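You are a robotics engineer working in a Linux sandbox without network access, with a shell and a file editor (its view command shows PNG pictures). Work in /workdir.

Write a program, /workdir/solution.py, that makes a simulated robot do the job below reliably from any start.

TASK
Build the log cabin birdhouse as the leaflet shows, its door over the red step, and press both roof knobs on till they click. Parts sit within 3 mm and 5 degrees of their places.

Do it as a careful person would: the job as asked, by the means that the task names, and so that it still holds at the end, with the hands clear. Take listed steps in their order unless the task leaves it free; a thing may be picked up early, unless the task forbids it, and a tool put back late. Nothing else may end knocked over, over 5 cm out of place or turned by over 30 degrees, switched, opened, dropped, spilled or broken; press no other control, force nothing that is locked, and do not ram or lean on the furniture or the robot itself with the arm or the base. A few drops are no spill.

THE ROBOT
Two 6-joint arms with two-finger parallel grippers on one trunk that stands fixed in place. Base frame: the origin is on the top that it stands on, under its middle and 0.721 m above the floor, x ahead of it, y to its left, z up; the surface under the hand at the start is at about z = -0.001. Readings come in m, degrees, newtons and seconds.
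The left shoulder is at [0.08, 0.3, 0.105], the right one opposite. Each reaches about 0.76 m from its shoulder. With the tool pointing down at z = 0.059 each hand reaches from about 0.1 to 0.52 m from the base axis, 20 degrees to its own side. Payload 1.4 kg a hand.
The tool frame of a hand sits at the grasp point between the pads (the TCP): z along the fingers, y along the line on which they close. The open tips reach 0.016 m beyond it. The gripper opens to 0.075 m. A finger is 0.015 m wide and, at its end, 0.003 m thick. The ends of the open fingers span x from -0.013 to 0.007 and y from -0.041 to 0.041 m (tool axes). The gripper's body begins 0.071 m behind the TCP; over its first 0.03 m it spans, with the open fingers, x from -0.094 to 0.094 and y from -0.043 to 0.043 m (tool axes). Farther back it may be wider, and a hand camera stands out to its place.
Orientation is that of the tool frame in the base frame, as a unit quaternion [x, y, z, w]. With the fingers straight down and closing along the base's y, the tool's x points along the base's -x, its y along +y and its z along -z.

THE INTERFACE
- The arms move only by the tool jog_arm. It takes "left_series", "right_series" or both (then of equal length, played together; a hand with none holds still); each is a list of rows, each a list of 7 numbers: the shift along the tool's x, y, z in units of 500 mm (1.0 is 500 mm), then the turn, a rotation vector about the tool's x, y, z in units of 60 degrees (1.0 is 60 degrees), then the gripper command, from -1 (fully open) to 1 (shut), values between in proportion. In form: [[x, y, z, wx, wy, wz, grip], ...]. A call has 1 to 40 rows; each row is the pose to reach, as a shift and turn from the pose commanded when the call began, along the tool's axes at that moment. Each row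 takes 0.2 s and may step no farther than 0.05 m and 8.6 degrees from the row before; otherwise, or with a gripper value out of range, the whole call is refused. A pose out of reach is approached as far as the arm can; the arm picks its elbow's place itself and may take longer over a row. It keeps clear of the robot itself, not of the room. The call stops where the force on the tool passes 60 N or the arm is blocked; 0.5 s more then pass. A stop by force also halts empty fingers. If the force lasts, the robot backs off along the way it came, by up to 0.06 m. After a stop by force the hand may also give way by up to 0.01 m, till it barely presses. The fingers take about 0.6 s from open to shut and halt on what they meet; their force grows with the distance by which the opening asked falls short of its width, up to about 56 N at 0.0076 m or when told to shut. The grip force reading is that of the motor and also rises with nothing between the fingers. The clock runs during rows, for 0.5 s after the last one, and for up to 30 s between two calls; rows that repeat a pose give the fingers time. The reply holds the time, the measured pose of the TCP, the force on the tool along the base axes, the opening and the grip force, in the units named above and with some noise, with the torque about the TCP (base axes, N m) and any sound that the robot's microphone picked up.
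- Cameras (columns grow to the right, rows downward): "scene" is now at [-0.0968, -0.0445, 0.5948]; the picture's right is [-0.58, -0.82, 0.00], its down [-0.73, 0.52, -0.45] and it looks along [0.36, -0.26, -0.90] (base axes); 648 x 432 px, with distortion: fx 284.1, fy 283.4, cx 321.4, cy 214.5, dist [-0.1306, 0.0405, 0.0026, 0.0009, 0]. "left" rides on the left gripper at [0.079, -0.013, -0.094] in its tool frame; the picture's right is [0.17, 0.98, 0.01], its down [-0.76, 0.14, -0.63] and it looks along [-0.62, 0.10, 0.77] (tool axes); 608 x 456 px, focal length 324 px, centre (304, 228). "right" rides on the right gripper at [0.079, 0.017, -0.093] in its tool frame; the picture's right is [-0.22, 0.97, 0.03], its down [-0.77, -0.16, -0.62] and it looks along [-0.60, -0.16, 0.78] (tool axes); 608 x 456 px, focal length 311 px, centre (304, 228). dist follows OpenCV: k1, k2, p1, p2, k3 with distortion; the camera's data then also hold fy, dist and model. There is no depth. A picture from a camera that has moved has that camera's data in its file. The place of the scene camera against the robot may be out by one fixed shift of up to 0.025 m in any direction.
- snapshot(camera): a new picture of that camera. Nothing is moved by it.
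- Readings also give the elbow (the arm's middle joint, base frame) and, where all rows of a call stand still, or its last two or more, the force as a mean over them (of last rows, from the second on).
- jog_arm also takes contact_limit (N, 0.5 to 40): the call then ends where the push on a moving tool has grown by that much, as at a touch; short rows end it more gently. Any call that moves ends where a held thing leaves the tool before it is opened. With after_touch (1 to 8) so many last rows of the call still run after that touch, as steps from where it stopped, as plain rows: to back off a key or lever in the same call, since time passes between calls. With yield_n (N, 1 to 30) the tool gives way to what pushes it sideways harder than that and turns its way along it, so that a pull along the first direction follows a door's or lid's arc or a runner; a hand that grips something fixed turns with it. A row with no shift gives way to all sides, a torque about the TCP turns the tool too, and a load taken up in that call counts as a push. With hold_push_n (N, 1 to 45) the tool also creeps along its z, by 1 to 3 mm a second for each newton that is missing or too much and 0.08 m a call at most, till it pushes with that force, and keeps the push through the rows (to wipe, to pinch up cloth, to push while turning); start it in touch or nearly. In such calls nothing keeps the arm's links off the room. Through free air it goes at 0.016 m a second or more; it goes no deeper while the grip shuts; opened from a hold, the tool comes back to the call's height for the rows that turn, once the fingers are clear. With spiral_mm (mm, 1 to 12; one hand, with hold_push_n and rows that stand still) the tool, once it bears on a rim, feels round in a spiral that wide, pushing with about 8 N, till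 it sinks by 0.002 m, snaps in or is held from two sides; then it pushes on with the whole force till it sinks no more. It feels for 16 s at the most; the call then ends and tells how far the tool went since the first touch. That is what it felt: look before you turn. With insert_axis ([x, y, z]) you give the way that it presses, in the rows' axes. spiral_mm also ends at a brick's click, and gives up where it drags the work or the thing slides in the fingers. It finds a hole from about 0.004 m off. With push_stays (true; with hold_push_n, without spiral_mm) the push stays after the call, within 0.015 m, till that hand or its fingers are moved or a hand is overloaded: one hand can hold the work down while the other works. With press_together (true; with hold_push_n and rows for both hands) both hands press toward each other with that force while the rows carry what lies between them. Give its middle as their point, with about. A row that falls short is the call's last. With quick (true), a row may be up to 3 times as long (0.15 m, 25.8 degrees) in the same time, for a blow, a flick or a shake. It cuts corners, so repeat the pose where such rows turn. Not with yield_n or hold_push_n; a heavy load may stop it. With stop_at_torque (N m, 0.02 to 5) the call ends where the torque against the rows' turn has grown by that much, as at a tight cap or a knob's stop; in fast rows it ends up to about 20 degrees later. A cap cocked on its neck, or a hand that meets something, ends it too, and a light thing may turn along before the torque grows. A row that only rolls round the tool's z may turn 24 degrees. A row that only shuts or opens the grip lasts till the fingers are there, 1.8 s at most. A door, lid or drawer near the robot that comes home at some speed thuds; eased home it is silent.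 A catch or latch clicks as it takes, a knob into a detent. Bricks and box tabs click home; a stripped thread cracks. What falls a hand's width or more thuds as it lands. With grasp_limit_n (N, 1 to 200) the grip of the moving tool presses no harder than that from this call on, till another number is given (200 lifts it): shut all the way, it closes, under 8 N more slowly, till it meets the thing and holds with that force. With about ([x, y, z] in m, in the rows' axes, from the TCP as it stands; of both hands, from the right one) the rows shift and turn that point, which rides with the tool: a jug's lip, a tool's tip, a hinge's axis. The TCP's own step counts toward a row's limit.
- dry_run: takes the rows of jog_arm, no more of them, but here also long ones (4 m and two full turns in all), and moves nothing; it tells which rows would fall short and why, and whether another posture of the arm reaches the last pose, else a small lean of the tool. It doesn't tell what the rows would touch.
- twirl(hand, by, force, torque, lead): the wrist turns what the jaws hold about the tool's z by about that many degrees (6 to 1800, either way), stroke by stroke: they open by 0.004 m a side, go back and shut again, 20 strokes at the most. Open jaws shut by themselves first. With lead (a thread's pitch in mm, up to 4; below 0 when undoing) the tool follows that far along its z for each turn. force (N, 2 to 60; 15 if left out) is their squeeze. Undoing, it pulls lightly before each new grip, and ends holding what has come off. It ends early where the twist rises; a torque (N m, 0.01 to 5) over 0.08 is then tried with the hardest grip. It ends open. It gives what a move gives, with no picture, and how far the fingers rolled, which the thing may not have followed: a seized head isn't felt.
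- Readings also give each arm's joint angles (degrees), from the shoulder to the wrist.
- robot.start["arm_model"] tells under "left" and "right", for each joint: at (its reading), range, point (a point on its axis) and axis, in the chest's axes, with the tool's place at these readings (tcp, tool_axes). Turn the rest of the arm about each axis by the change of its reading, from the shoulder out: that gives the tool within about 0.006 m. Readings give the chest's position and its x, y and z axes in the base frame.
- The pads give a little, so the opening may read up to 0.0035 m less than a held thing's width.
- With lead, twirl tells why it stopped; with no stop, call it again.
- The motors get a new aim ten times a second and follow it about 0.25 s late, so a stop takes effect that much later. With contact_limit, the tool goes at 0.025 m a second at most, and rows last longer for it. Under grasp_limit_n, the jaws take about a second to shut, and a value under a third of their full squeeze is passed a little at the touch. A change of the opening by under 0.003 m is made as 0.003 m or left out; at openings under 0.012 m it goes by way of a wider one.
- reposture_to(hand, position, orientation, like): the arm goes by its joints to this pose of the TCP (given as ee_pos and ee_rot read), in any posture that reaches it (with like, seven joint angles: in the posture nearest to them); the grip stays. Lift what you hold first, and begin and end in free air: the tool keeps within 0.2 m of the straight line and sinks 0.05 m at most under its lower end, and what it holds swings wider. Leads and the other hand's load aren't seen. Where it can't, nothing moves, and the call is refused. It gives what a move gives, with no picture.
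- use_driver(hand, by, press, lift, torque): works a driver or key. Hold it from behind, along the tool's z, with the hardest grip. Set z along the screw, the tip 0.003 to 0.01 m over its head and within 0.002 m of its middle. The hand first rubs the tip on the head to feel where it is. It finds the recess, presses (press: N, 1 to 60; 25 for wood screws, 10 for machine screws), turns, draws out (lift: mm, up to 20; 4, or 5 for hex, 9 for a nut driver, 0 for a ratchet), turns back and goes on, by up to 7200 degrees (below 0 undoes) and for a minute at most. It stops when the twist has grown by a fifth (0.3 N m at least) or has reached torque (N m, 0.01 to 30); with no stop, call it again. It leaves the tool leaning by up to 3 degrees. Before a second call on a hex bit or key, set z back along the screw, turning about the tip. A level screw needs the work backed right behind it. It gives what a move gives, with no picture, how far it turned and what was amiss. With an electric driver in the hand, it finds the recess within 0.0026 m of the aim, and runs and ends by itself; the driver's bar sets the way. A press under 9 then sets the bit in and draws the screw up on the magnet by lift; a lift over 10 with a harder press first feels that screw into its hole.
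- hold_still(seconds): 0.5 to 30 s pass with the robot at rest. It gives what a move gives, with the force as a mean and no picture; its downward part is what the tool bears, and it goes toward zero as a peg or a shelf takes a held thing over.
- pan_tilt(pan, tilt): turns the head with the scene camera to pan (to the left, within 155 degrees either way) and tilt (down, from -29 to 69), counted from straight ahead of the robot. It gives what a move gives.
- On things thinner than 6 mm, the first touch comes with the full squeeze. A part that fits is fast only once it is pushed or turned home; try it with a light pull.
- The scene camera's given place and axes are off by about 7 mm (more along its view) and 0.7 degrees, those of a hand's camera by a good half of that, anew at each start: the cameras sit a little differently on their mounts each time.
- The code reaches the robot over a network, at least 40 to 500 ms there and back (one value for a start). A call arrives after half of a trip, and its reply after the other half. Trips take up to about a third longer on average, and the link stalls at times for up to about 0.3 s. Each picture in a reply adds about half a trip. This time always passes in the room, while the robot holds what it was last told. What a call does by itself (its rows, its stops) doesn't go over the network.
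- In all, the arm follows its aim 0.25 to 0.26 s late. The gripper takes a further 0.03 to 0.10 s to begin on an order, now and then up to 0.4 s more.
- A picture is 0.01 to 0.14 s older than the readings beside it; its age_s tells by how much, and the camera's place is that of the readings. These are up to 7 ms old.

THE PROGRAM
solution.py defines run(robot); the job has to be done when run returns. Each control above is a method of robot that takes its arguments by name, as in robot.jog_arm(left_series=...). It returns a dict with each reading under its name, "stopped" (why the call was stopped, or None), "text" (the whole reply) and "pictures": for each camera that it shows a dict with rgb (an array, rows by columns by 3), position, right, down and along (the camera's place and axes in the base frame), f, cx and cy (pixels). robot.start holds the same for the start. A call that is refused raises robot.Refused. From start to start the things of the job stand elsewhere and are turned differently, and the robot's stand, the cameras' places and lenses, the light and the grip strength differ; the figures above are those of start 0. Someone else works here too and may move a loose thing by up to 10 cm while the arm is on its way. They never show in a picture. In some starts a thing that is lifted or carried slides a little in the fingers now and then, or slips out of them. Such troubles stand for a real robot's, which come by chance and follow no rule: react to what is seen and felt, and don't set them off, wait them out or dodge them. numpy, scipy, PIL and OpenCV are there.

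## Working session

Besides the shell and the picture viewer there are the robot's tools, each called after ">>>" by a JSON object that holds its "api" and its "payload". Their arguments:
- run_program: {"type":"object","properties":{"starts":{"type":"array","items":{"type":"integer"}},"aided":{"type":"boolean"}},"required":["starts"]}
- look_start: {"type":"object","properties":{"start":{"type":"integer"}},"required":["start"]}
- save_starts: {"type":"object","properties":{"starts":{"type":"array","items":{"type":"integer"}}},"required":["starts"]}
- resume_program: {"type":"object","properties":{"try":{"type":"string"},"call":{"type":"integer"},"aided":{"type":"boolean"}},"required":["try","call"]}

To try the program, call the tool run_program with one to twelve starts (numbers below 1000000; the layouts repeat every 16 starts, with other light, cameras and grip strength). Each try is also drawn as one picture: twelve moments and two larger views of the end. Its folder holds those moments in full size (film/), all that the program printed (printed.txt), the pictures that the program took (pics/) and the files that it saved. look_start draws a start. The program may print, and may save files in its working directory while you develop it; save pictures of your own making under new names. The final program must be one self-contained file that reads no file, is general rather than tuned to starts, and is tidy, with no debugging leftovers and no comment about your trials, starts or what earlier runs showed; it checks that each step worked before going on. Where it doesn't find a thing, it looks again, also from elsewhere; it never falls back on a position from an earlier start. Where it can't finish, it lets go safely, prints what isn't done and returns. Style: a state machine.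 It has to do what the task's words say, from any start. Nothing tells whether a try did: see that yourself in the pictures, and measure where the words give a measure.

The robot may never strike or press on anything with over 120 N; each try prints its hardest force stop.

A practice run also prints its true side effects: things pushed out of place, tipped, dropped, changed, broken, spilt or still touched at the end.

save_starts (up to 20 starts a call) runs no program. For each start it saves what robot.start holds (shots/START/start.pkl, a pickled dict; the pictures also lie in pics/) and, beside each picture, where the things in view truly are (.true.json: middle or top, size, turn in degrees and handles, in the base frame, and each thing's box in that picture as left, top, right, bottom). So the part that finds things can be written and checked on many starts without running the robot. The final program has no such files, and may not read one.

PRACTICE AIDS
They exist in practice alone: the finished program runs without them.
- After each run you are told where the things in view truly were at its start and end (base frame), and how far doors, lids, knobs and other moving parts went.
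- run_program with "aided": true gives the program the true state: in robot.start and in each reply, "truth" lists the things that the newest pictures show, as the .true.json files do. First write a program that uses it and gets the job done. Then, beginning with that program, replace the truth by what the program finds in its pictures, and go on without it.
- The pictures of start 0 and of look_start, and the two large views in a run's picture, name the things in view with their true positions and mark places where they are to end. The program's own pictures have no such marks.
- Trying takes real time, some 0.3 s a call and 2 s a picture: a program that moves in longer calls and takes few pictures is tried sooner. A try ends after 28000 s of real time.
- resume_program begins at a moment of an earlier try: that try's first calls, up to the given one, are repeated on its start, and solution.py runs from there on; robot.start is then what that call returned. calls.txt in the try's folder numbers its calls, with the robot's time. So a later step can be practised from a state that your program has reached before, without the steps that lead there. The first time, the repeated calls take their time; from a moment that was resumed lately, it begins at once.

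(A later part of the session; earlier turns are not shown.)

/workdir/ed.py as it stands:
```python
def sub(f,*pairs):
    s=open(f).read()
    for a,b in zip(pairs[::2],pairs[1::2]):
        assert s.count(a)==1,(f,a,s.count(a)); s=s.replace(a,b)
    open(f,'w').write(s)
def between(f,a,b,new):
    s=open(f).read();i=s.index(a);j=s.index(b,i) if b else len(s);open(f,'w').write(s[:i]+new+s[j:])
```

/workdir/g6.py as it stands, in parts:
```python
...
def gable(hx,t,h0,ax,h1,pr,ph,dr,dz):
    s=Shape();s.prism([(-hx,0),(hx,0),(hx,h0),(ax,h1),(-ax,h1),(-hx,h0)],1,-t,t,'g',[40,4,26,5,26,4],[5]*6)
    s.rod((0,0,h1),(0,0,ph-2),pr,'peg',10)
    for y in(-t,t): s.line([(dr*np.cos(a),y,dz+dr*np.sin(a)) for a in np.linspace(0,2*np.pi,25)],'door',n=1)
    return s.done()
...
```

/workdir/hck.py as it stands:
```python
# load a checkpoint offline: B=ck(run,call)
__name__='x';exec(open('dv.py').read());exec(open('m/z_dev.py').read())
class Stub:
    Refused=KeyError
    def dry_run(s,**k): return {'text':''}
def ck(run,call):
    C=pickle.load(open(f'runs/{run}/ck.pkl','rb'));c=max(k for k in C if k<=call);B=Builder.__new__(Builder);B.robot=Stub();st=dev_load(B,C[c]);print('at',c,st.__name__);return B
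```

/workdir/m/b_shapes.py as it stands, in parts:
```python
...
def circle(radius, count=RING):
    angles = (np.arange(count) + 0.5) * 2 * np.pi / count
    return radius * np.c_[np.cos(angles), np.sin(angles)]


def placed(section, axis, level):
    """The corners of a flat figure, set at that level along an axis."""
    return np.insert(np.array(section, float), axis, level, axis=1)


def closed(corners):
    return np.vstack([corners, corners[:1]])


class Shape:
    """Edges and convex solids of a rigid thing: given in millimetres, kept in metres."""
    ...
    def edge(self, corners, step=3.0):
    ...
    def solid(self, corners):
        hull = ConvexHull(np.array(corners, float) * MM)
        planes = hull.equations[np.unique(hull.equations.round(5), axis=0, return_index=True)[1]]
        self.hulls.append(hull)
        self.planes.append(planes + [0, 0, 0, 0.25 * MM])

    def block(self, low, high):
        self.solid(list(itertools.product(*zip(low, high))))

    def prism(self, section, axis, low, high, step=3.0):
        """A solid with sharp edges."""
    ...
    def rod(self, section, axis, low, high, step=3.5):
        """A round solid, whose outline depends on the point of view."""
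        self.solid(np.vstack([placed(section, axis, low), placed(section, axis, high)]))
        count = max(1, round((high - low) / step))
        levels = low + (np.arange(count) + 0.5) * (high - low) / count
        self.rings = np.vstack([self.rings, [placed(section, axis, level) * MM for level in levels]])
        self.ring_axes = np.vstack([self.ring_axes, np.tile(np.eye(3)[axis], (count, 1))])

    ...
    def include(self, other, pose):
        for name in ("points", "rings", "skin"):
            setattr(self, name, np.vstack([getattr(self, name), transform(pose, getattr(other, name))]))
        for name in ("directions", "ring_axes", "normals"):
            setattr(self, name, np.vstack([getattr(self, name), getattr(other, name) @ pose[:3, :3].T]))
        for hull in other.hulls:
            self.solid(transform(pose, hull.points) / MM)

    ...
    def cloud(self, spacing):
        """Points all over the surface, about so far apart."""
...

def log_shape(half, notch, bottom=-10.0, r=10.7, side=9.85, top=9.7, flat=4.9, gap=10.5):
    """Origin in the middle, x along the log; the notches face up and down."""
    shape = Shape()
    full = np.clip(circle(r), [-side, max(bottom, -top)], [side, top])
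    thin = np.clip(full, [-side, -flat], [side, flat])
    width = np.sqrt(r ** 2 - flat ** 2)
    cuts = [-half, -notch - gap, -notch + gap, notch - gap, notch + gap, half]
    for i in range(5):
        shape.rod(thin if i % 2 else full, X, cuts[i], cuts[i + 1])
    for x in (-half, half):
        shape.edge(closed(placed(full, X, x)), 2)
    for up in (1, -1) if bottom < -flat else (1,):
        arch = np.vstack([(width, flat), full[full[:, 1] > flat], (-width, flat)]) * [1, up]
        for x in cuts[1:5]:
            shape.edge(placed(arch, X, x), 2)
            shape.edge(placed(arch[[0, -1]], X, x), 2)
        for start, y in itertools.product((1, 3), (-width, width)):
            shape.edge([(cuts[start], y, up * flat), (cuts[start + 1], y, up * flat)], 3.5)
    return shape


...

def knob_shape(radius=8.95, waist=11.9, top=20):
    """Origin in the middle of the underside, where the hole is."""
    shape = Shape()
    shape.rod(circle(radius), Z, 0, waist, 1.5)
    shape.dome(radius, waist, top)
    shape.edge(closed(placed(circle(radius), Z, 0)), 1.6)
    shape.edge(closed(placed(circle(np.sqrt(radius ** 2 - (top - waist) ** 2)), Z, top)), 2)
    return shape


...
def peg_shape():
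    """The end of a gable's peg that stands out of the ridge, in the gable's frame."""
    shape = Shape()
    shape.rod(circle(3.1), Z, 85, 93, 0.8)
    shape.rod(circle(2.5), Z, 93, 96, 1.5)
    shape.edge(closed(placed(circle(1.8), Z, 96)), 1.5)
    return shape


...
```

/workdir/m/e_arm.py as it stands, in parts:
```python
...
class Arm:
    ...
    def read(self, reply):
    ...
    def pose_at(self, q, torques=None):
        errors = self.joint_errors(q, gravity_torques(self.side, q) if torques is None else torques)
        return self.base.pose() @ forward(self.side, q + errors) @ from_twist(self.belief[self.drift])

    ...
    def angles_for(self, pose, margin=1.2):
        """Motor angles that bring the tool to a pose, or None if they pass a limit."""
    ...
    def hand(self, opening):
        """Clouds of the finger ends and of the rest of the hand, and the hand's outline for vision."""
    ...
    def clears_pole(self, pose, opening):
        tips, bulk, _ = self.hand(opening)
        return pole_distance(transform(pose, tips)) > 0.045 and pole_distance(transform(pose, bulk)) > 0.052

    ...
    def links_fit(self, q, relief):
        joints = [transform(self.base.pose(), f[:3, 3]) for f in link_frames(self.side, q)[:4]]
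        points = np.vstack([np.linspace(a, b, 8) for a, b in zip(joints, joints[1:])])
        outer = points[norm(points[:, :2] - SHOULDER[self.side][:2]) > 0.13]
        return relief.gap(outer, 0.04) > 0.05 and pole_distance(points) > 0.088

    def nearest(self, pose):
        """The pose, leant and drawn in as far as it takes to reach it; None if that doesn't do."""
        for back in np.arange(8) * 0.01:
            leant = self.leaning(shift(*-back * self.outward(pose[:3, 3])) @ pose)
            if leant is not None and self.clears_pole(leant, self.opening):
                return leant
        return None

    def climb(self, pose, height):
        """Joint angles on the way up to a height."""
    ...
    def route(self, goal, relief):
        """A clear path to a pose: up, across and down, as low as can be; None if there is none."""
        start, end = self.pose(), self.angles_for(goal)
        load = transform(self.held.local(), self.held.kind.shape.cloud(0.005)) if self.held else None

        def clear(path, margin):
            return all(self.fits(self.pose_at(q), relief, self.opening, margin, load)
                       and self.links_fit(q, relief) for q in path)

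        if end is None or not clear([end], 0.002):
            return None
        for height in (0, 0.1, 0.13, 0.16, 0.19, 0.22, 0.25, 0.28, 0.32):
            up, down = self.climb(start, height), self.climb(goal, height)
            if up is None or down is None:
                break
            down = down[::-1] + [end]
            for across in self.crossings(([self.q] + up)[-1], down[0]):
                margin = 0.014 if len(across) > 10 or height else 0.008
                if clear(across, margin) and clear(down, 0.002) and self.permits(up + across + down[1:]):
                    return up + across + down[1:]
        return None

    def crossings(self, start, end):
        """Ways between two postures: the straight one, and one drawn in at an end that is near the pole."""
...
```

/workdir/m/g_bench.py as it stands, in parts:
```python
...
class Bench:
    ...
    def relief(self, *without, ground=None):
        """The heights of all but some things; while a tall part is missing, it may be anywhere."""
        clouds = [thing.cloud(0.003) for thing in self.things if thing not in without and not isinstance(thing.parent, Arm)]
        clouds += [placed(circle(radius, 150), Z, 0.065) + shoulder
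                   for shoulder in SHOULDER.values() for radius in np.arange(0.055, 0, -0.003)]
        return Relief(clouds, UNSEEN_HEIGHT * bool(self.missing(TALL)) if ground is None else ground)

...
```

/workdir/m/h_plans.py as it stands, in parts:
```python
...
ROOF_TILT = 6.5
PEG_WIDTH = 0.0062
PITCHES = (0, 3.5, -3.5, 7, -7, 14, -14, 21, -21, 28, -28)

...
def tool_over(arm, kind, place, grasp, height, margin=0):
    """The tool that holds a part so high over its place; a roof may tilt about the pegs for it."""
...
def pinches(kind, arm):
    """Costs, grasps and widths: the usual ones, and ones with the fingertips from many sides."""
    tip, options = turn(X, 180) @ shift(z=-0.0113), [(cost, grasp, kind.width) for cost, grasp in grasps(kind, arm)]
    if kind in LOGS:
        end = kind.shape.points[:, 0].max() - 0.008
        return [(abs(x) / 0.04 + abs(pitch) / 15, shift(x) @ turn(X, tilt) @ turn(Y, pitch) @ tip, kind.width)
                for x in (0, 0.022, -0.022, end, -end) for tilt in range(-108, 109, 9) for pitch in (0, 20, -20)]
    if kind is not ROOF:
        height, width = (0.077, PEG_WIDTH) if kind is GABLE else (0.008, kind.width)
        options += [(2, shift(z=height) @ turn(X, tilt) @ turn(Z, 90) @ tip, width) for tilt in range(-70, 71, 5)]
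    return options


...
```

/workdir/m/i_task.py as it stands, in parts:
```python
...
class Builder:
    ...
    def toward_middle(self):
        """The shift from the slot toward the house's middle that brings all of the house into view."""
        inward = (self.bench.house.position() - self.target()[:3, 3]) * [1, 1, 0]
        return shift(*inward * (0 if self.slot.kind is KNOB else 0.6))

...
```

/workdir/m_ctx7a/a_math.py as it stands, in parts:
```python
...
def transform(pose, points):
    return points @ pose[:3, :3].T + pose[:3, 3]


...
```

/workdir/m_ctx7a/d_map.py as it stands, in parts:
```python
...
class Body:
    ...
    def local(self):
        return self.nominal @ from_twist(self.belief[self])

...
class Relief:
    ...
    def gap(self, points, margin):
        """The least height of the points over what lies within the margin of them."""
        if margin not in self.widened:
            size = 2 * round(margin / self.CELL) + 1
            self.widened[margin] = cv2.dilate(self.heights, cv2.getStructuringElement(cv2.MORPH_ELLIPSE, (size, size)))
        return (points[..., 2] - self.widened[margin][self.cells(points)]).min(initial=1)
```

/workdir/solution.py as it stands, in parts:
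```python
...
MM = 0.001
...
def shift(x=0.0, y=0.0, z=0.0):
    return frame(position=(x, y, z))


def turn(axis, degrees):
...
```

```bash
cd /workdir && cat m/c_vision.py m/d_map.py; cat ed.py
```

```text
# ----------------------------------------------------------------------------------- vision

CONTRAST = np.array([[1 / 3, 1.5, 0], [1 / 3, -1.5, 1], [1 / 3, 0, -1]], np.float32)
BINS = 12
PAINTS = {
    "red": lambda r, g, b: r - g > 0.95,
    "blue": lambda r, g, b: b - r > 0.15,
    "white": lambda r, g, b: (np.abs(r - b - 0.08) < 0.46) & (np.abs(r - g) < 0.28) & (g > 4.5),
    "wood": lambda r, g, b: (r - b > 0.2) & (r - g < 1.05),
    "ruddy": lambda r, g, b: (r - g > 0.33) & (r - g < 1.1),
}


def camera_pose(data):
    u, _, vt = np.linalg.svd(np.array([data["right"], data["down"], data["along"]]).T)
    return frame(u @ vt, data["position"])


def sample(image, pixels):
    pixels = pixels.astype(np.float32)
    return cv2.remap(image, pixels[..., 0], pixels[..., 1], cv2.INTER_LINEAR, borderMode=cv2.BORDER_REPLICATE)


class Picture:
    """A picture without distortion, with the means to measure edges in it."""

    def __init__(self, data):
        self.rgb, self.focal = data["rgb"], data["f"]
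        self.centre, self.up = np.array([data["cx"], data["cy"]]) - 0.5, camera_pose(data)[2, :3]
        self.blind = np.zeros(self.rgb.shape[:2], bool)
        if np.any(data.get("dist", 0)):
            self.straighten(data)
        self.blind = np.pad(self.blind[4:-4, 4:-4], 4, constant_values=True)
        self.size = np.array(self.blind.shape[::-1])
        self.smooth = cv2.GaussianBlur(self.rgb.astype(np.float32), (0, 0), 0.7)
        self.tones = np.log(self.smooth + 25) @ CONTRAST
        self.maps = {}

    def straighten(self, data):
        lens = np.array([[self.focal, 0, self.centre[0]], [0, data["fy"], self.centre[1]], [0, 0, 1]])
        size = (1.4 * np.array(self.rgb.shape[1::-1])).astype(int)
        self.focal, self.centre = 1.25 * self.focal, size / 2
        plain = np.array([[self.focal, 0, self.centre[0]], [0, self.focal, self.centre[1]], [0, 0, 1]])
        maps = cv2.initUndistortRectifyMap(lens, np.array(data["dist"], float), None, plain,
                                           tuple(size), cv2.CV_32FC1)
        self.blind = cv2.remap(np.ones(self.rgb.shape[:2], np.uint8), *maps, cv2.INTER_NEAREST) == 0
        self.rgb = cv2.remap(self.rgb, *maps, cv2.INTER_CUBIC, borderMode=cv2.BORDER_REPLICATE)

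    def cover(self, corners):
        """Marks the picture of a convex solid (corners in the camera's frame) as showing nothing."""
        pixels = self.project(corners[corners[:, 2] > 0.02])
        if len(pixels) > 2:
            hull = cv2.convexHull(pixels.round().astype(np.int32))
            self.blind = cv2.fillConvexPoly(self.blind.astype(np.uint8), hull, 1) > 0

    def cover_edges(self, pixels):
        """Marks a narrow band along edges as showing nothing."""
        marks = np.zeros(self.blind.shape, np.uint8)
        marks.put(self.cells(pixels), 1)
        self.blind = self.blind | (cv2.dilate(marks, np.ones((5, 5))) > 0)

    def cells(self, pixels):
        """Flat indices of pixels; those outside fall on the picture's blind border."""
        column, row = (np.clip(pixels[..., i] + 0.5, 0, self.size[i] - 1).astype(np.int32) for i in (0, 1))
        return row * self.size[0] + column

    def contains(self, pixels):
        return ~self.blind.take(self.cells(pixels))

    def painted(self, pixels, paint):
        """For each pixel: 1 if it has that sort of colour, 0 if not, 0.4 if it shows nothing."""
        if paint not in self.maps:
            self.maps[paint] = PAINTS[paint](*np.moveaxis(np.log(self.smooth + 10), 2, 0))
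        cells = self.cells(pixels)
        return np.where(self.blind.take(cells), 0.4, self.maps[paint].take(cells))

    def project(self, points):
        return points[..., :2] * (self.focal / np.maximum(points[..., 2:], 1e-3)) + self.centre

    def level_axes(self, pose):
        """Those two axes of a pose in the camera's frame that lie most nearly level."""
        return np.delete([X, Y, Z], np.abs(self.up @ pose[:3, :3]).argmax())

    def edges_across(self, pixels, normals, reach):
        """Offsets (px) and strengths of the four clearest edges along each normal."""
        steps = np.arange(-reach - 2, reach + 2.1, 0.5)
        line = pixels[:, None] + steps[:, None] * normals[:, None]
        along = (normals[:, ::-1] * [1, -1])[:, None]
        profile = sum(sample(self.smooth, line + k * along) for k in (-1.5, 0, 1.5)) / 3
        slope = (profile[:, 3:] - profile[:, :-3]) / (profile.mean(1, keepdims=True) + 25)
        strength = norm(slope @ CONTRAST) / 1.5
        before, peak, after = strength[:, :-2], strength[:, 1:-1], strength[:, 2:]
        offsets = steps[2:-3] + 0.25 + 0.25 * (before - after) / np.minimum(before - 2 * peak + after, -1e-9)
        peak = np.where((peak > before) & (peak >= after), peak, 0)
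        best = np.argsort(-peak, 1)[:, :4]
        return np.take_along_axis(offsets, best, 1).clip(-99, 99), np.take_along_axis(peak, best, 1)

    def edge_score(self, pixels, normals, slack):
        """For each pixel: how clear an edge with that normal lies within slack pixels (0 to 1)."""
        if slack not in self.maps:
            self.maps[slack] = self.edge_maps(slack)
        direction = np.round(np.arctan2(normals[..., 1], normals[..., 0]) / np.pi * BINS).astype(int) % BINS
        cells = self.cells(pixels)
        return np.where(self.blind.take(cells), 0.3, self.maps[slack].take(direction * self.blind.size + cells))

    def edge_maps(self, slack):
        channels = cv2.GaussianBlur(self.tones, (0, 0), 0.5)
        gx, gy = (cv2.Sobel(channels, cv2.CV_32F, *order) / 8 for order in ((1, 0), (0, 1)))
        a, b = (gx * gx - gy * gy).sum(2), 2 * (gx * gy).sum(2)
        direction, power = np.arctan2(b, a) / 2, np.hypot(a, b)
        clarity = power / (power + 0.02 ** 2 + (1.2 * cv2.blur(np.sqrt(power), (9, 9))) ** 2)
        maps = []
        for k in range(BINS):
            layer = clarity * np.square(np.square(np.square(np.cos(direction - np.float32(k * np.pi / BINS)))))
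            maps.append(cv2.blur(cv2.dilate(layer, np.ones((2 * slack + 1,) * 2)), (slack + 1 | 1,) * 2))
        return np.array(maps)


class Outline:
    """The edge points of a shape that a camera can see; poses are relative to the camera."""

    def __init__(self, picture, shape, pose, screens=(), whole=False):
        self.picture = picture
        points, directions = shape.edges(inverse(pose)[:3, 3])
        seen = transform(pose, points)
        keep = np.flatnonzero(~shape.hides(points, inverse(pose)[:3, 3]))
        total = len(keep)
        keep = keep[(seen[keep, 2] > 0.02) & (whole or picture.contains(picture.project(seen[keep])))]
        for screen, screen_pose in screens:
            back = inverse(screen_pose)
            keep = keep[~screen.hides(transform(back, seen[keep]), back[:3, 3])]
        self.share, pixels = len(keep) / max(total, 1), picture.project(seen[keep])
        along = picture.project(seen[keep] + 1e-4 * directions[keep] @ pose[:3, :3].T) - pixels
        broadside = norm(along) * seen[keep, 2] / picture.focal > 0.25e-4
        self.index, self.pixels, along = keep[broadside], pixels[broadside], along[broadside]
        self.points = points[self.index]
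        self.normals = along[:, ::-1] * [-1, 1] / norm(along)[:, None]

    def __len__(self):
        return len(self.points)

    def jacobian(self, pose):
        """How far each point moves along its normal (px) for a twist of the pose."""
        seen = transform(pose, self.points)
        pull = np.c_[self.normals, -(self.normals * seen[:, :2]).sum(1) / seen[:, 2]]
        pull = pull * self.picture.focal / seen[:, 2:] @ pose[:3, :3]
        return np.c_[pull, np.cross(self.points, pull)]


class Fit:
    """Moves a shape from a first pose onto the edges in a picture, held by a prior.

    Leaves the pose, the information matrix and gradient of the picture alone, and three marks from
    0 to 1: score for all edges, match for the worst side in view, merit for the worst side of all.
    """

    STAGES = ((9, 4.0), (6, 2.2), (4, 1.3), (3, 0.8))
    FEWEST_POINTS = 12

    def __init__(self, picture, shape, pose, prior_pose, covariance, screens=(), reach=9):
        self.pose, self.count = pose, 0
        self.score = self.match = self.merit = 0.0
        prior, back = np.linalg.inv(covariance), inverse(prior_pose)
        for stage_reach, blur in self.STAGES:
            if stage_reach > max(reach, 4):
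                continue
            self.outline = outline = Outline(picture, shape, self.pose, screens)
            if len(outline) < self.FEWEST_POINTS:
                return
            offsets, strengths = picture.edges_across(outline.pixels, outline.normals, stage_reach)
            clarity = strengths ** 2 / (strengths ** 2 + 0.03 ** 2)
            for _ in range(5):
                moved = picture.project(transform(self.pose, outline.points)) - outline.pixels
                errors = offsets - (moved * outline.normals).sum(1, keepdims=True)
                shares = clarity * np.exp(-errors ** 2 / (2 * blur ** 2))
                total = shares.sum(1)
                self.errors, self.weights = (shares * errors).sum(1) / (total + 1e-9), total / (total + 0.15)
                jacobian = outline.jacobian(self.pose)
                weighted = jacobian.T * self.weights / (2 * blur) ** 2
                self.information, gradient = weighted @ jacobian, weighted @ self.errors
                step = np.linalg.solve(self.information + prior, gradient - prior @ to_twist(back @ self.pose))
                self.pose, self.gradient = self.pose @ from_twist(step), gradient - self.information @ step
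        self.score, self.count = self.weights.mean(), len(outline)
        axes = picture.level_axes(self.pose)
        bearing = jacobian[:, axes] ** 2 / (norm(jacobian[:, axes])[:, None] ** 2 + 1e-9)
        beyond = (2 * outline.points > shape.points.min(0) + shape.points.max(0))[:, axes]
        sides = np.hstack([bearing * beyond, bearing * ~beyond])
        found, wanted = shares.max(1) @ sides, sides.sum(0)
        self.merit = (found / (wanted + 2)).min()
        self.match = ((found + 2) / (wanted + 3)).min()

    def is_clear(self, mark=1.22):
        return self.score + self.match > mark


def locate(picture, shape, pose, covariance, screens=()):
    """The best fit of a shape among the poses that the covariance allows."""
    outline = Outline(picture, shape, pose, screens)
    starts, reach = [pose], 4
    if len(outline) >= Fit.FEWEST_POINTS:
        few = slice(None, None, 1 + len(outline) // 160)
        points, pixels, normals = outline.points[few], outline.pixels[few], outline.normals[few]
        root = np.linalg.cholesky(covariance)
        moves = np.array([picture.project(transform(pose @ from_twist(0.01 * column), points)) - pixels
                          for column in root.T]).reshape(6, -1) / 0.01
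        modes, sizes, _ = np.linalg.svd(moves / np.sqrt(len(points)), full_matrices=False)
        reach = 4 * sizes[0]
        if sizes[0] > 1.5:
            pitch = 2
            while np.prod(2 * (2.8 * sizes // pitch) + 1) > 20000:
                pitch += 1
            axes = [np.arange(-n, n + 1) * pitch / size for n, size in zip(2.8 * sizes // pitch, sizes)]
            grid = np.stack(np.meshgrid(*axes), -1).reshape(-1, 6)
            grid = grid[norm(grid) < 3.6]
            tried = (grid @ modes.T @ moves).astype(np.float32).reshape(len(grid), -1, 2) + pixels
            scores = picture.edge_score(tried, normals, pitch // 2).mean(1) - 0.003 * norm(grid) ** 2
            starts, reach = [], 2 * pitch + 2
            while len(starts) < 2 + pitch and scores.max() > 0:
                best = grid[scores.argmax()]
                starts.append(pose @ from_twist(root @ modes @ best))
                scores[norm((grid - best) * sizes) < 1.8 * pitch] = 0
    fits = [Fit(picture, shape, start, pose, covariance, screens, reach) for start in starts or [pose]]
    prior = np.linalg.inv(covariance)

    def worth(fit):
        away = to_twist(inverse(pose) @ fit.pose)
        return (2 * fit.score + fit.match) / 3 - 0.004 * away @ prior @ away

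    return max(fits, key=worth)


# -------------------------------------------------------------------------------------- map

class Belief:
    """A Kalman filter over the errors of all poses, kept in one block for each key."""

    def __init__(self):
        self.mean, self.covariance, self.blocks = np.zeros(0), np.zeros((0, 0)), {}

    def __getitem__(self, key):
        return self.mean[self.blocks[key]]

    def reset(self, key, sigmas):
        if key not in self.blocks:
            self.blocks[key] = slice(len(self.mean), len(self.mean) + len(sigmas))
            self.mean, self.covariance = (np.pad(a, (0, len(sigmas))) for a in (self.mean, self.covariance))
        self.fade(key, sigmas, 0)

    def fade(self, key, sigmas, keep):
        """Keeps only that share of what is known about a block."""
        block = self.blocks[key]
        self.mean[block] *= keep
        self.covariance[block] *= keep
        self.covariance[:, block] *= keep
        self.loosen(key, sigmas * np.sqrt(1 - keep ** 2))

    def loosen(self, key, sigmas):
        block = self.blocks[key]
        self.covariance[block, block] += np.diag(sigmas ** 2)

    def loosen_together(self, effects):
        """Allows for unknown causes; effects tells for each key what one sigma of each does to it."""
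        index = np.r_[tuple(self.blocks[key] for key in effects)]
        root = np.vstack(list(effects.values()))
        self.covariance[np.ix_(index, index)] += root @ root.T

    def linearise(self, body, viewer):
        """The body's pose in the viewer's frame, the errors it depends on, and its Jacobian."""
        def relative():
            return inverse(viewer.pose()) @ body.pose()

        keys = set(body.keys()) ^ set(viewer.keys())
        index = np.sort(np.r_[tuple(self.blocks[key] for key in keys)])
        pose, columns = relative(), []
        for i in index:
            self.mean[i] += 1e-6
            change = inverse(pose) @ relative()
            self.mean[i] -= 1e-6
            columns.append([*change[:3, 3], change[2, 1], change[0, 2], change[1, 0]])
        return pose, index, np.array(columns).T / 1e-6

    def predict(self, body, viewer):
        pose, index, jacobian = self.linearise(body, viewer)
        return pose, jacobian @ self.covariance[np.ix_(index, index)] @ jacobian.T

    def fuse(self, body, viewer, fit, noise):
        start = self.mean.copy()
        for _ in range(2):
            pose, index, jacobian = self.linearise(body, viewer)
            residual = to_twist(inverse(fit.pose) @ pose) + jacobian @ (start - self.mean)[index]
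            cross = self.covariance[:, index] @ jacobian.T
            gain = cross @ np.linalg.inv(np.eye(6) + fit.information @ (jacobian @ cross[index] + noise))
            self.mean = start + gain @ (fit.gradient - fit.information @ residual)
        self.covariance -= gain @ fit.information @ cross.T
        self.covariance = (self.covariance + self.covariance.T) / 2


class World:
    """The root of all frames."""

    def pose(self):
        return np.eye(4)

    def keys(self):
        return []


WORLD = World()


class Body:
    """A frame that is fixed to a parent, up to an error that the belief estimates."""

    def __init__(self, belief, parent, nominal, sigmas):
        self.belief = belief
        self.attach(parent, nominal, sigmas)

    def attach(self, parent, nominal, sigmas):
        self.parent, self.nominal = parent, nominal
        self.belief.reset(self, sigmas)

    def loosen(self, sigmas, pivot=np.eye(4)):
        """Allows for a move along and about the axes of a pivot in the body's frame."""
        self.belief.loosen_together({self: adjoint(pivot) * sigmas})

    def local(self):
        return self.nominal @ from_twist(self.belief[self])

    def pose(self):
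        return self.parent.pose() @ self.local()

    def keys(self):
        return [self] + self.parent.keys()

    def position(self):
        return self.pose()[:3, 3]


class Thing(Body):
    """A body that can be seen."""

    def __init__(self, belief, kind, pose, sigmas):
        super().__init__(belief, WORLD, pose, sigmas)
        self.kind, self.door_marks, self.failures, self.fallen = kind, [], [], False

    def cloud(self, spacing):
        return transform(self.pose(), self.kind.shape.cloud(spacing))


class View:
    """One picture from a camera, through which things are measured."""

    SLACK = np.diag(spread(0.7, 0.4) ** 2)

    def __init__(self, data, camera, things, hand=None):
        self.picture, self.camera, self.things, self.hand = Picture(data), camera, things, hand
        self.belief = camera.belief

    def relative(self, thing):
        return inverse(self.camera.pose()) @ thing.pose()

    def distance(self, thing):
        return norm(self.relative(thing)[:3, 3])

    def screens(self, skip):
        """Shapes and poses of what may stand between the camera and the things to be skipped."""
        back, middle = inverse(self.camera.pose()), skip[0].position()
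        screens = [(thing.kind.shape, back @ thing.pose()) for thing in self.things
                   if thing not in skip and norm(thing.position() - middle) < 0.3]
        return screens + self.hand_screen()

    def hand_screen(self):
        return [(self.hand, inverse(self.camera.local()))] if self.hand else []

    def cover_hand(self):
        for shape, pose in self.hand_screen():
            for hull in shape.hulls:
                self.picture.cover(transform(pose, hull.points))

    def outline(self, thing):
        """What should be in sight of a thing."""
        return Outline(self.picture, thing.kind.shape, self.relative(thing), self.screens([thing]))

    def find(self, thing, shape=None, screens=None):
        """The fit of a thing; None if the picture doesn't show it where it should be."""
        pose, covariance = self.belief.predict(thing, self.camera)
        screens = self.screens([thing]) if screens is None else screens
        fit = locate(self.picture, shape or thing.kind.shape, pose, 1.5 * covariance + self.SLACK, screens)
        trace_fit(self, thing, shape or thing.kind.shape, pose, covariance, fit, screens)  #dev
        return fit if fit.score > 0.6 and (fit.match > 0.33 or fit.score + fit.match > 1.08) else None

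    def measure(self, thing, shape=None, screens=None, floor=spread(0.12, 0.12), stretch=0.003):
        """Finds a thing and updates the belief."""
        fit = self.find(thing, shape, screens)
        if fit:
            self.accept(thing, fit, floor, stretch)
        return fit

    def accept(self, thing, fit, floor=spread(0.12, 0.12), stretch=0.003):
        """Takes a fit in, allowing for an error (floor) and for one along the line of sight (stretch)."""
        pose, covariance = self.belief.predict(thing, self.camera)
        change = to_twist(inverse(pose) @ fit.pose)
        ray = np.r_[inverse(fit.pose)[:3, 3] * stretch, 0, 0, 0]
        noise = np.diag(floor ** 2) + np.outer(ray, ray)
        scatter = np.linalg.inv(fit.information + np.linalg.inv(self.SLACK))
        if change @ np.linalg.solve(covariance + noise + scatter, change) > 25:
            dbg('   surprise', name_of(thing), change * U)  #dev
            thing.loosen(np.abs(change) * [1, 1, thing.parent is not WORLD, 1, 1, 1])
        self.belief.fuse(thing, self.camera, fit, noise)


POLE = np.linspace([0, 0, 0], [-0.16, 0, 0.56], 15)


def pole_distance(points):
    """How near the points come to the axis of the pole that carries the head."""
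    return norm(np.cross(points, POLE[-1])).min() / norm(POLE[-1])


class Relief:
    """The heights of everything on the table, for planning moves."""

    CELL = 0.002
    CORNER = np.array([-0.6, -1.05])
    CELLS = np.array([700, 1000])

    def __init__(self, clouds, ground):
        points = np.vstack(clouds)
        self.heights = np.full(self.CELLS, ground, np.float32)
        np.maximum.at(self.heights, self.cells(points), points[:, 2])
        self.widened = {}

    def cells(self, points):
        cell = np.clip(((points[..., :2] - self.CORNER) / self.CELL).astype(int), 0, self.CELLS - 1)
        return cell[..., 0], cell[..., 1]

    def under(self, points):
        return self.heights[self.cells(points)]

    def gap(self, points, margin):
        """The least height of the points over what lies within the margin of them."""
        if margin not in self.widened:
            size = 2 * round(margin / self.CELL) + 1
            self.widened[margin] = cv2.dilate(self.heights, cv2.getStructuringElement(cv2.MORPH_ELLIPSE, (size, size)))
        return (points[..., 2] - self.widened[margin][self.cells(points)]).min(initial=1)
def sub(f,*pairs):
    s=open(f).read()
    for a,b in zip(pairs[::2],pairs[1::2]):
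        assert s.count(a)==1,(f,a,s.count(a)); s=s.replace(a,b)
    open(f,'w').write(s)
def between(f,a,b,new):
    s=open(f).read();i=s.index(a);j=s.index(b,i) if b else len(s);open(f,'w').write(s[:i]+new+s[j:])
```

```bash
cd /workdir && rm -rf m_ctx8a && cp -r m m_ctx8a && python build.py final && cp solution.py v/before_tidy.py && cat > e80.py <<'EOF'
from ed import *
f='m/b_shapes.py'
between(f,'def log_shape(','def knob_shape(','''LOG_RADIUS, LOG_SIDE, LOG_TOP = 10.7, 9.85, 9.7
NOTCH_LEVEL, NOTCH_HALF = 4.9, 10.5
GABLE_FACES = (-9.9, 9.9)
PEG_RADIUS, PEG_TIP_RADIUS, PEG_SHOULDER, PEG_TOP = 3.1, 1.8, 93, 96


def rectangle(left, right, low, high):
    return [(left, low), (right, low), (right, high), (left, high)]


def log_shape(half_length, notch, bottom=-LOG_TOP):
    """Origin in the middle, x along the log; the notches face up and down."""
    shape = Shape()
    full = np.clip(circle(LOG_RADIUS), [-LOG_SIDE, bottom], [LOG_SIDE, LOG_TOP])
    thin = np.clip(full, [-LOG_SIDE, -NOTCH_LEVEL], [LOG_SIDE, NOTCH_LEVEL])
    width = np.sqrt(LOG_RADIUS ** 2 - NOTCH_LEVEL ** 2)
    cuts = [-half_length, -notch - NOTCH_HALF, -notch + NOTCH_HALF, notch - NOTCH_HALF, notch + NOTCH_HALF, half_length]
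    for i in range(5):
        shape.rod(thin if i % 2 else full, X, cuts[i], cuts[i + 1])
    for x in (-half_length, half_length):
        shape.edge(closed(placed(full, X, x)), 2)
    for up in (1, -1) if bottom < -NOTCH_LEVEL else (1,):
        arch = np.vstack([(width, NOTCH_LEVEL), full[full[:, 1] > NOTCH_LEVEL], (-width, NOTCH_LEVEL)]) * [1, up]
        for x in cuts[1:5]:
            shape.edge(placed(arch, X, x), 2)
            shape.edge(placed(arch[[0, -1]], X, x), 2)
        for start, y in itertools.product((1, 3), (-width, width)):
            shape.edge([(cuts[start], y, up * NOTCH_LEVEL), (cuts[start + 1], y, up * NOTCH_LEVEL)], 3.5)
    return shape


def floor_shape():
    """Origin on the table under the middle of the plate, which bears two half logs; the red step lies toward -y."""
    shape = Shape()
    plate, step = rectangle(-94.6, 94.6, -79.6, 79.6), rectangle(-39.6, 39.6, -111.5, -79.6)
    shape.prism(plate, Z, 2.8, 15.2, 4.5)
    shape.prism(step, Z, 2.8, 10.8, 4.5)
    for x in (-58, 58):
        shape.include(log_shape(71.8, 45, bottom=-0.3), shift(x * MM, 0, 15.5 * MM) @ turn(Z, 90))
    return shape


def gable_shape(end=84.9, eaves=13.7, top=63):
    """Origin in the middle of the underside, x along the gable."""
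    shape = Shape()
    wall = [(end, eaves), (9, top), (-9, top), (-end, eaves)]
    feet = [(-end, -68.5), (-47.5, 47.5), (68.5, end)]
    shape.solid(np.vstack([placed(wall + [(-end, NOTCH_LEVEL), (end, NOTCH_LEVEL)], Y, y) for y in GABLE_FACES]))
    for left, right in feet:
        shape.block((left, GABLE_FACES[0], 0), (right, GABLE_FACES[1], NOTCH_LEVEL + 1))
    underside = [corner for a, b in feet for corner in ((a, NOTCH_LEVEL), (a, 0), (b, 0), (b, NOTCH_LEVEL))][1:-1]
    faces = [placed(wall + underside, Y, y) for y in GABLE_FACES]
    for pair in zip(*faces):
        shape.edge(pair, 2.5)
    for face in faces:
        for pair in zip(face, closed(face)[1:]):
            shape.edge(pair, 3.5)
    shape.rod(circle(PEG_RADIUS), Z, top, PEG_SHOULDER, 2)
    shape.rod(circle((PEG_RADIUS + PEG_TIP_RADIUS) / 2), Z, PEG_SHOULDER, PEG_TOP, 3)
    return shape


def door_shape(radius=14, height=31):
    """The rim of the door on both faces of a gable."""
    shape = Shape()
    for y in GABLE_FACES:
        shape.edge(closed(placed(circle(radius) + [0, height], Y, y)), 3)
    return shape


def roof_shape(ridge=9.1, hole=4.15):
    """Origin in the middle of the ridge's top, x along the ridge."""
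    shape = Shape()
    shape.prism(rectangle(-ridge, ridge, -22, 0), X, -74, 74, 2.5)
    slope = np.array([(ridge, -14.9), (99, -72.6), (97.4, -79), (ridge, -21.2)])
    for side in (-1, 1):
        shape.prism(slope * [side, 1], X, -74.5, 74.5, 6)
        shape.edge(closed(placed(circle(hole) + [side * 45, 0], Z, 0)), 1.2)
    return shape


''')
sub(f,'''    shape.rod(circle(3.1), Z, 85, 93, 0.8)
    shape.rod(circle(2.5), Z, 93, 96, 1.5)
    shape.edge(closed(placed(circle(1.8), Z, 96)), 1.5)''','''    shape.rod(circle(PEG_RADIUS), Z, 85, PEG_SHOULDER, 0.8)
    shape.rod(circle((PEG_RADIUS + PEG_TIP_RADIUS) / 2), Z, PEG_SHOULDER, PEG_TOP, 1.5)
    shape.edge(closed(placed(circle(PEG_TIP_RADIUS), Z, PEG_TOP)), 1.5)''')
sub('m/h_plans.py','for tilt in range(-70, 71, 5)]','for tilt in range(-100, 101, 5)]','PEG_WIDTH = 0.0062\n','','(0.077, PEG_WIDTH)','(0.077, 2 * PEG_RADIUS * MM)')
EOF
python e80.py; grep -n "\.index" m/*.py *.py | grep -v "^solution\|^ed.py\|s.index" | head; python build.py final && python - <<'EOF'
import importlib.util,numpy as np
def load(p):
    s=importlib.util.spec_from_file_location('x',p);m=importlib.util.module_from_spec(s);s.loader.exec_module(m);return m
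a=load('/workdir/v/before_tidy.py');b=load('/workdir/solution.py')
for ka,kb in list(zip([k.shape for k in a.PARTS]+[a.DOOR,a.PEG],[k.shape for k in b.PARTS]+[b.DOOR,b.PEG])):
    print(ka.points.shape==kb.points.shape and np.abs(ka.points-kb.points).max(), ka.rings.shape==kb.rings.shape and np.abs(ka.rings-kb.rings).max(initial=0), max([np.abs(x.points-y.points).max() for x,y in zip(ka.hulls,kb.hulls)],default=0))
EOF
cat t59.py; cat m/z_dev.py | head -140
```

```text
2401 lines 115 kB
m/c_vision.py:137:        self.index, self.pixels, along = keep[broadside], pixels[broadside], along[broadside]
m/c_vision.py:138:        self.points = points[self.index]
dv.py:31:            o=f.outline;e=inverse(f.pose)[:3,3];P=sh.edges(e)[0][o.index];J=o.jacobian(f.pose)
dv.py:32:            K=np.array([((s.edges(e)[0][o.index]-P)*J[:,:3]).sum(1)/h for s,h in shs]).T;K[np.abs(K)>20]=0;W=f.weights
sol_011.py:502:        self.index, self.pixels, along = keep[broadside], pixels[broadside], along[broadside]
sol_011.py:503:        self.points = points[self.index]
2412 lines 116 kB
0.0 0.0 0.0
0.0 0.0 0.0
0.0 0.0 0.0
0.0 0.0 0.0
0.0 0.0 0.0
0.0 0.0 0.0
0.0 0.0 0
0.0 4.957224306869051e-05 4.957224306869051e-05
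exec(open('hck.py').read())
B=ck('019_start74',550);b=B.bench;a=b.right;part=a.held;rel=b.relief()
print(ways_down(a,ROOF,B.target(),B.hold(),rel,1),B.yaw)
pose=B.toward_middle()@shift(z=.063)@B.tool_over(0)
load=transform(part.local(),part.kind.shape.cloud(.005))
for extra in (-.015,0,.015,.035,.06):
  for back in (.02,0):
    g=a.nearest(shift(z=extra)@pose@shift(back))
    if g is None: print(extra,back,None);continue
    print(extra,back,g[:3,3]*1000,round(lean(g@part.local())),a.angles_for(g),round(rel.gap(transform(g,load),.002)*1000),round(rel.gap(transform(g,load),.014)*1000),a.route(g,rel) is not None)


# dev
import pickle, time, io, os, zlib
U = np.r_[[1000] * 3, [57.2958] * 3]
np.set_printoptions(precision=1, suppress=True, linewidth=200)
TRACE, LINES, T0, CALLS, PICS, CK = [], [], time.time(), [0], [], {}
CAP = 3600
LIMIT, RESUME, TRUTH, TRUTHS, TFLOOR = 99, None, [], [], []
def dev_truth(b, acc=None):
    if not TRUTH: return
    for _, _, tr in TRUTHS[-6:]:
        for t in (tr['things'] if isinstance(tr, dict) else tr):
            if 'floor' in t['name']: TFLOOR[:] = [shift(t['centre'][0], t['centre'][1], t['foot_top_z'][0]) @ turn(Z, t['yaw']) @ shift(y=0.016)]
    out = {} if acc is None else acc
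    for t in (TRUTH[0]['things'] if isinstance(TRUTH[0], dict) else TRUTH[0]) if TFLOOR else ():
        p = transform(inverse(TFLOOR[0]), np.array(t['centre']))
        for s in b.slots:
            n = s.nominal[:3, 3] + [0, 0, 0.048 if s.kind is GABLE else s.kind.height / 2 - s.kind.rest]
            if s.part and s.kind.name in t['name'] and 'tray' not in t['name'] and ('knob' in t['name']) == (s.kind is KNOB) and np.abs(p - n).max() < 0.009:
                out[s.name] = ((p - n) * 1000).round(1).tolist() + ['WRONG'] * (s.kind is GABLE and ('door' in t['name']) != s.door)
    dbg('   TRUTH', {k: out[k] for k in [s.name for s in b.slots if s.name in out][-3:]})
    return out
def dbg(*a, level=1):
    LINES.append(' '.join(str(x) for x in a))
def name_of(b):
    if not hasattr(b, 'kind'): return 'body'
    return b.kind.name + '@%d,%d' % tuple(b.position()[:2] * 1000)
def trace_fit(view, body, shape, pose, cov, fit, screens):
    ch = to_twist(inverse(pose) @ fit.pose) * U
    dbg('     fit', getattr(view, 'no', '?'), name_of(body), 'n=%d sc=%.2f m=%.2f' % (fit.count, fit.score, fit.match), ch, 'sd', np.sqrt(np.diag(cov)) * U)
    o0 = Outline(view.picture, shape, pose, screens)
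    TRACE.append(dict(no=getattr(view, 'no', None), name=name_of(body), prior=o0.pixels.astype(np.float16), pose=fit.pose, cam=view.camera.pose(), score=fit.score,
                      px=view.picture.project(transform(fit.pose, fit.outline.points)).astype(np.float32), w=fit.weights.astype(np.float16) if fit.count else np.zeros(len(fit.outline))))
_vi = View.__init__
def _view_init(self, data, *a, **k):
    _vi(self, data, *a, **k); self.no = len(PICS)
    PICS.append(dict({k: v for k, v in data.items() if k != 'rgb'}, png=cv2.imencode('.jpg', data['rgb'][:, :, ::-1], [cv2.IMWRITE_JPEG_QUALITY, 97, cv2.IMWRITE_JPEG_SAMPLING_FACTOR, cv2.IMWRITE_JPEG_SAMPLING_FACTOR_444])[1], cam=self.camera.pose()))
View.__init__ = _view_init
class Counted:
    def __init__(self, robot): self.__dict__['r'] = robot
    def __getattr__(self, n):
        f = getattr(self.r, n)
        if n in ('start', 'Refused'): return f
        def g(**k):
            CALLS[0] += 1; r = f(**k)
            if n == 'snapshot' and 'truth' in r: TRUTH[:] = [r['truth']]; TRUTHS.append((CALLS[0], len(PICS), r['truth']))
            for l in r.get('text', '').splitlines():
                if n != 'snapshot' and not l.startswith(('t:', 'left_', 'right_', 'chest', 'head pan', 'right joints', 'left joints', 'every row')): dbg('   SAID', l[:300], [k for k in r if 'sound' in k or 'hear' in k])
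            return r
        return g
def _named(robot):
    d = {k: v for k, v in globals().items() if isinstance(v, (type, Kind, World))}; d['robot'] = robot
    return {k: v for k, v in d.items() if not isinstance(v, type) or v.__module__ == Kind.__module__}
def dev_save(b, state):
    ids = {id(v): k for k, v in _named(b.robot).items()}; f = io.BytesIO(); p = pickle.Pickler(f)
    p.persistent_id = lambda o: ids.get(id(o)); keep = [(a.hands, a.reply) for a in b.bench.arms]
    for a in b.bench.arms: a.hands, a.reply = {}, {'t': a.reply['t'], 'text': a.reply['text']}
    p.dump(({k: v for k, v in b.__dict__.items() if k != 'target'}, state.__name__))
    for a, k in zip(b.bench.arms, keep): a.hands, a.reply = k
    return zlib.compress(f.getvalue(), 1)
def dev_load(b, blob):
    u = pickle.Unpickler(io.BytesIO(zlib.decompress(blob))); u.persistent_load = _named(b.robot).get
    d, name = u.load(); b.__dict__.update(d); return getattr(b, name)
def dev_resume(b, state):
    if RESUME is None: return state
    CALLS[0] = RESUME[0]; return dev_load(b, RESUME[1])
DROP, DROPDATA, DROPSLOTS, DROPLOG, RNG = [None], False, None, [], [None]
_jog = Arm.jog
def _drop_jog(self, poses):
    if self.held and DROP[0] is not None:
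        DROP[0] -= len(poses)
        if DROP[0] < 0:
            k = min(len(poses) + DROP[0], 30); DROP[0] = None; poses = poses[:k + 2]
            s = self.series(poses); rows = s[self.side + '_series']; wide = float(1 - 2 * (self.held.kind.width + 0.005) / 0.075)
            for r in rows[k:]: r[6] = wide
            rows += [rows[-1][:6] + [wide]] * 2 + [rows[-1][:6] + [1.0]] * 2
            self.call('jog_arm', **s); self.command = poses[-1]
            dbg('   DEVDROP', name_of(self.held), 'z', round(self.held.position()[2] * 1000))
            raise Setback('DEV drop')
    _jog(self, poses)
Arm.jog = _drop_jog
def dev_drops(b):
    bench = b.bench; real = b.target
    order = [b.slot.kind, GABLE, KNOB, LONG_LOG, SHORT_LOG, GABLE, KNOB, LONG_LOG, SHORT_LOG, ROOF]
    for n, kind in enumerate(order):
        try:
            slot = next(s for s in b.slots if s.part is None and s.kind is kind)
            b.target = real if n == 0 else (lambda: bench.house.pose() @ slot.nominal)
            b.plan = best_plan(bench, bench.loose(kind), b.target(), b.spots)
            if b.plan is None or b.plan.arm is bench.left: continue
            state = b.approach; DROP[0] = int(RNG[0].integers(17, 32) if n == 0 else RNG[0].integers(4, 18))
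            while state.__name__ in ('approach', 'grasp', 'carry') + ('seat',) * (n == 0): state = state()
            if bench.right.held: DROP[0] = 0; bench.right.jog([bench.right.command] * 2)
        except (Setback, b.robot.Refused, IndexError) as e:
            dbg('!!', e)
        DROP[0] = None; part = bench.right.held
        if part:
            pose = part.pose(); bench.right.held = None; bench.things.remove(part); kind.count -= 1; first = len(PICS); cks = []
            try:
                bench.right.rise(0.03)
                for aside, distance in ((0, 0.27), (50, 0.22)):
                    view = b.viewpoint(bench.right, pose[:3, 3] * [1, 1, 0], aside, distance)
                    if view: bench.register(view); cks.append((len(PICS) - 1, dev_save(b, b.choose)))
            except (Setback, b.robot.Refused) as e: dbg('!!', e)
            DROPLOG.append((kind.name, pose, cks)); pickle.dump(DROPLOG, open('drops.pkl', 'wb'))
def dev_hook(b, state):
    if RNG[0] is None: RNG[:] = [np.random.default_rng(int(abs(b.bench.right.mount[0, 3]) * 1e9))]; RNG.append(int(RNG[0].integers(0, 7)))
    if DROPSLOTS and len(RNG) == 2: RNG.append(int(RNG[0].choice(DROPSLOTS)))
    if DROPSLOTS and state and state.__name__ == 'grasp' and len(b.bench.mounted) == RNG[2]:
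        RNG[2] = -1; DROP[0] = int(RNG[0].integers(6, 20)); print('drop', b.slot.name, DROP[0])
    if DROPDATA and state and state.__name__ == 'choose' and len(b.bench.mounted) >= RNG[1]: return dev_drops(b)
    if state and state.__name__ in ('choose', 'seat', 'recover', 'press'): CK[CALLS[0]] = dev_save(b, state)
    return None if len(b.bench.mounted) >= LIMIT or time.time() - T0 > CAP else state
def run(robot):
    b = Builder.__new__(Builder)
    try:
        robot = Counted(robot)
        if RESUME is None: b.__init__(robot)
        else: b.robot = robot
        b.run()
    except Exception:
        import traceback; traceback.print_exc(); dbg(traceback.format_exc())
    try:
        if 'truth' in robot.start and b.bench.house:
            acc = {}; b.bench.overview(-35, 60)
            for _, _, tr in TRUTHS[-4:]: TRUTH[:] = [tr]; dev_truth(b, acc)
            w = max(acc, key=lambda k: norm(np.array(acc[k][:3]))); dbg('FINAL', acc)
            print('final', len(acc), 'worst', w, acc[w], 'WRONG' * ('WRONG' in str(acc)))
    except Exception as e: print('eval', repr(e))
    for a in b.bench.arms: dbg(a.side, 'model', a.belief[a.model][:9].round(2).tolist(), 'cam', a.belief[a.camera] * U, 'lag', a.lag.round(2).tolist())
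    print('placed', sum(s.part is not None for s in b.slots), 'pictures', len(PICS), 'real %.0f cpu %.0f' % (time.time() - T0, time.process_time()), 'sim', max(a.reply['t'] for a in b.bench.arms))
    open('dbg.txt', 'w').write('\n'.join(LINES)); pickle.dump((PICS, TRACE), open('trace.pkl', 'wb')); pickle.dump(CK, open('ck.pkl', 'wb')); pickle.dump(TRUTHS, open('truth.pkl', 'wb'))
```

```bash
cd /workdir && python - <<'EOF'
from ed import *
sub('m/c_vision.py','''        self.index, self.pixels, along = keep[broadside], pixels[broadside], along[broadside]
        self.points = points[self.index]
''','''        self.points, self.pixels, along = points[keep[broadside]], pixels[broadside], along[broadside]
''')
EOF
python build.py && cat > t60.py <<'EOF'
exec(open('hck.py').read())
B=ck('019_start74',550);b=B.bench;a=b.right;part=a.held;rel=b.relief()
pose=B.toward_middle()@shift(z=.063)@B.tool_over(0)
load=transform(part.local(),part.kind.shape.cloud(.005))
goal=a.nearest(pose@shift(.02)); start,end=a.pose(),a.angles_for(goal)
print('start',start[:3,3]*1000,a.q,'goal',goal[:3,3]*1000,end)
def why(q,m):
    p=a.pose_at(q);tips,bulk,_=a.hand(a.opening)
    return ('tips' if rel.gap(transform(p,np.vstack([tips,load])),m)<=m-.002 else '')+('bulk' if rel.gap(transform(p,bulk),m+.004)<=m+.002 else '')+('' if a.clears_pole(p,a.opening) else 'pole')+('' if a.links_fit(q,rel) else 'links')
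for height in (0,0.16,0.19,.22,.25,.28,.32):
    up,down=a.climb(start,height),a.climb(goal,height)
    if up is None or down is None: print(height,'climb',up is None,down is None);continue
    down=down[::-1]+[end]
    for across in a.crossings(([a.q]+up)[-1],down[0]):
        w=[why(q,.014) for q in across];print(height,len(across),[(i,x) for i,x in enumerate(w) if x][::4],[why(q,.002) for q in down],'min load z',round(min(transform(a.pose_at(q),load)[:,2].min() for q in across)*1000))
EOF
python t60.py
```

```text
2580 lines 128 kB
at 550 recover
start [  38.8 -549.   108.3] [-86.   14.7  93.6  80.7  95.4 -18.7] goal [ 256.1 -193.5  232.2] [  7.5 -20.5 100.6  86.8  74.3 115.9]
0 63 [(39, 'tips'), (43, 'tips'), (47, 'tips'), (51, 'tips'), (55, 'tips'), (59, 'tips')] [''] min load z 26
0.16 62 [(38, 'tips'), (42, 'tips'), (46, 'tips'), (50, 'tips'), (54, 'tips'), (58, 'tips')] [''] min load z 70
0.19 62 [(39, 'tips'), (43, 'tips'), (47, 'tips'), (51, 'tips'), (55, 'tips')] [''] min load z 89
0.22 61 [(39, 'tips'), (43, 'tips'), (47, 'tips'), (51, 'tips'), (55, 'tips')] [''] min load z 110
0.25 59 [(38, 'tips'), (42, 'tips'), (46, 'tips'), (50, 'tips')] ['', '', ''] min load z 126
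0.28 57 [(37, 'tips'), (41, 'tips'), (45, 'tips')] ['', '', '', '', ''] min load z 145
0.32 climb True False
```

```bash
cd /workdir && python - <<'EOF'
from ed import *
sub('m/e_arm.py','''        for height in (0, 0.1, 0.13, 0.16, 0.19, 0.22, 0.25, 0.28, 0.32):
            up, down = self.climb(start, height), self.climb(goal, height)
            if up is None or down is None:
                break
            down = down[::-1] + [end]
''','''        up = rise = []
        for height in (0, 0.1, 0.13, 0.16, 0.19, 0.22, 0.25, 0.28, 0.3, 0.32):
            up, rise = self.climb(start, height) or up, self.climb(goal, height) or rise
            down = rise[::-1] + [end]
''')
EOF
python build.py && python t59.py
```

```text
2579 lines 128 kB
at 550 recover
[(np.float64(0.8478409960125806), 0)] 0
-0.015 0.02 [ 256.1 -193.5  217.2] 2 [  8.6 -18.9 102.2  86.6  75.7 116.7] 18 15 False
-0.015 0 [ 251.4 -212.4  212.4] 3 [  2.4 -21.  104.8  86.7  74.9 110.5] 12 9 False
0 0.02 [ 256.1 -193.5  232.2] 5 [  7.5 -20.5 100.6  86.8  74.3 115.9] 28 22 False
0 0 [ 251.4 -212.4  227.4] 7 [  1.  -22.9 103.5  86.6  73.1 109.3] 24 17 False
0.015 0.02 [ 256.1 -193.5  247.2] 9 [  6.2 -22.4  99.4  86.4  72.5 114.8] 38 31 False
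0.015 0 [ 251.4 -212.4  242.4] 11 [ -0.5 -24.7 102.1  86.4  71.2 108. ] 36 27 False
0.035 0.02 [ 256.1 -193.5  267.2] 15 [  4.3 -24.7  97.9  85.5  69.9 113.5] 51 41 False
0.035 0 [ 251.4 -212.4  262.4] 16 [ -2.7 -26.8 100.5  85.9  68.2 106.4] 47 35 False
0.06 0.02 [ 256.1 -193.5  292.2] 19 [  2.6 -25.3  93.9  86.4  67.5 112.5] 69 56 False
0.06 0 [ 251.4 -212.4  287.4] 22 [ -5.4 -28.5  97.7  85.7  64.6 104.7] 54 46 False
```

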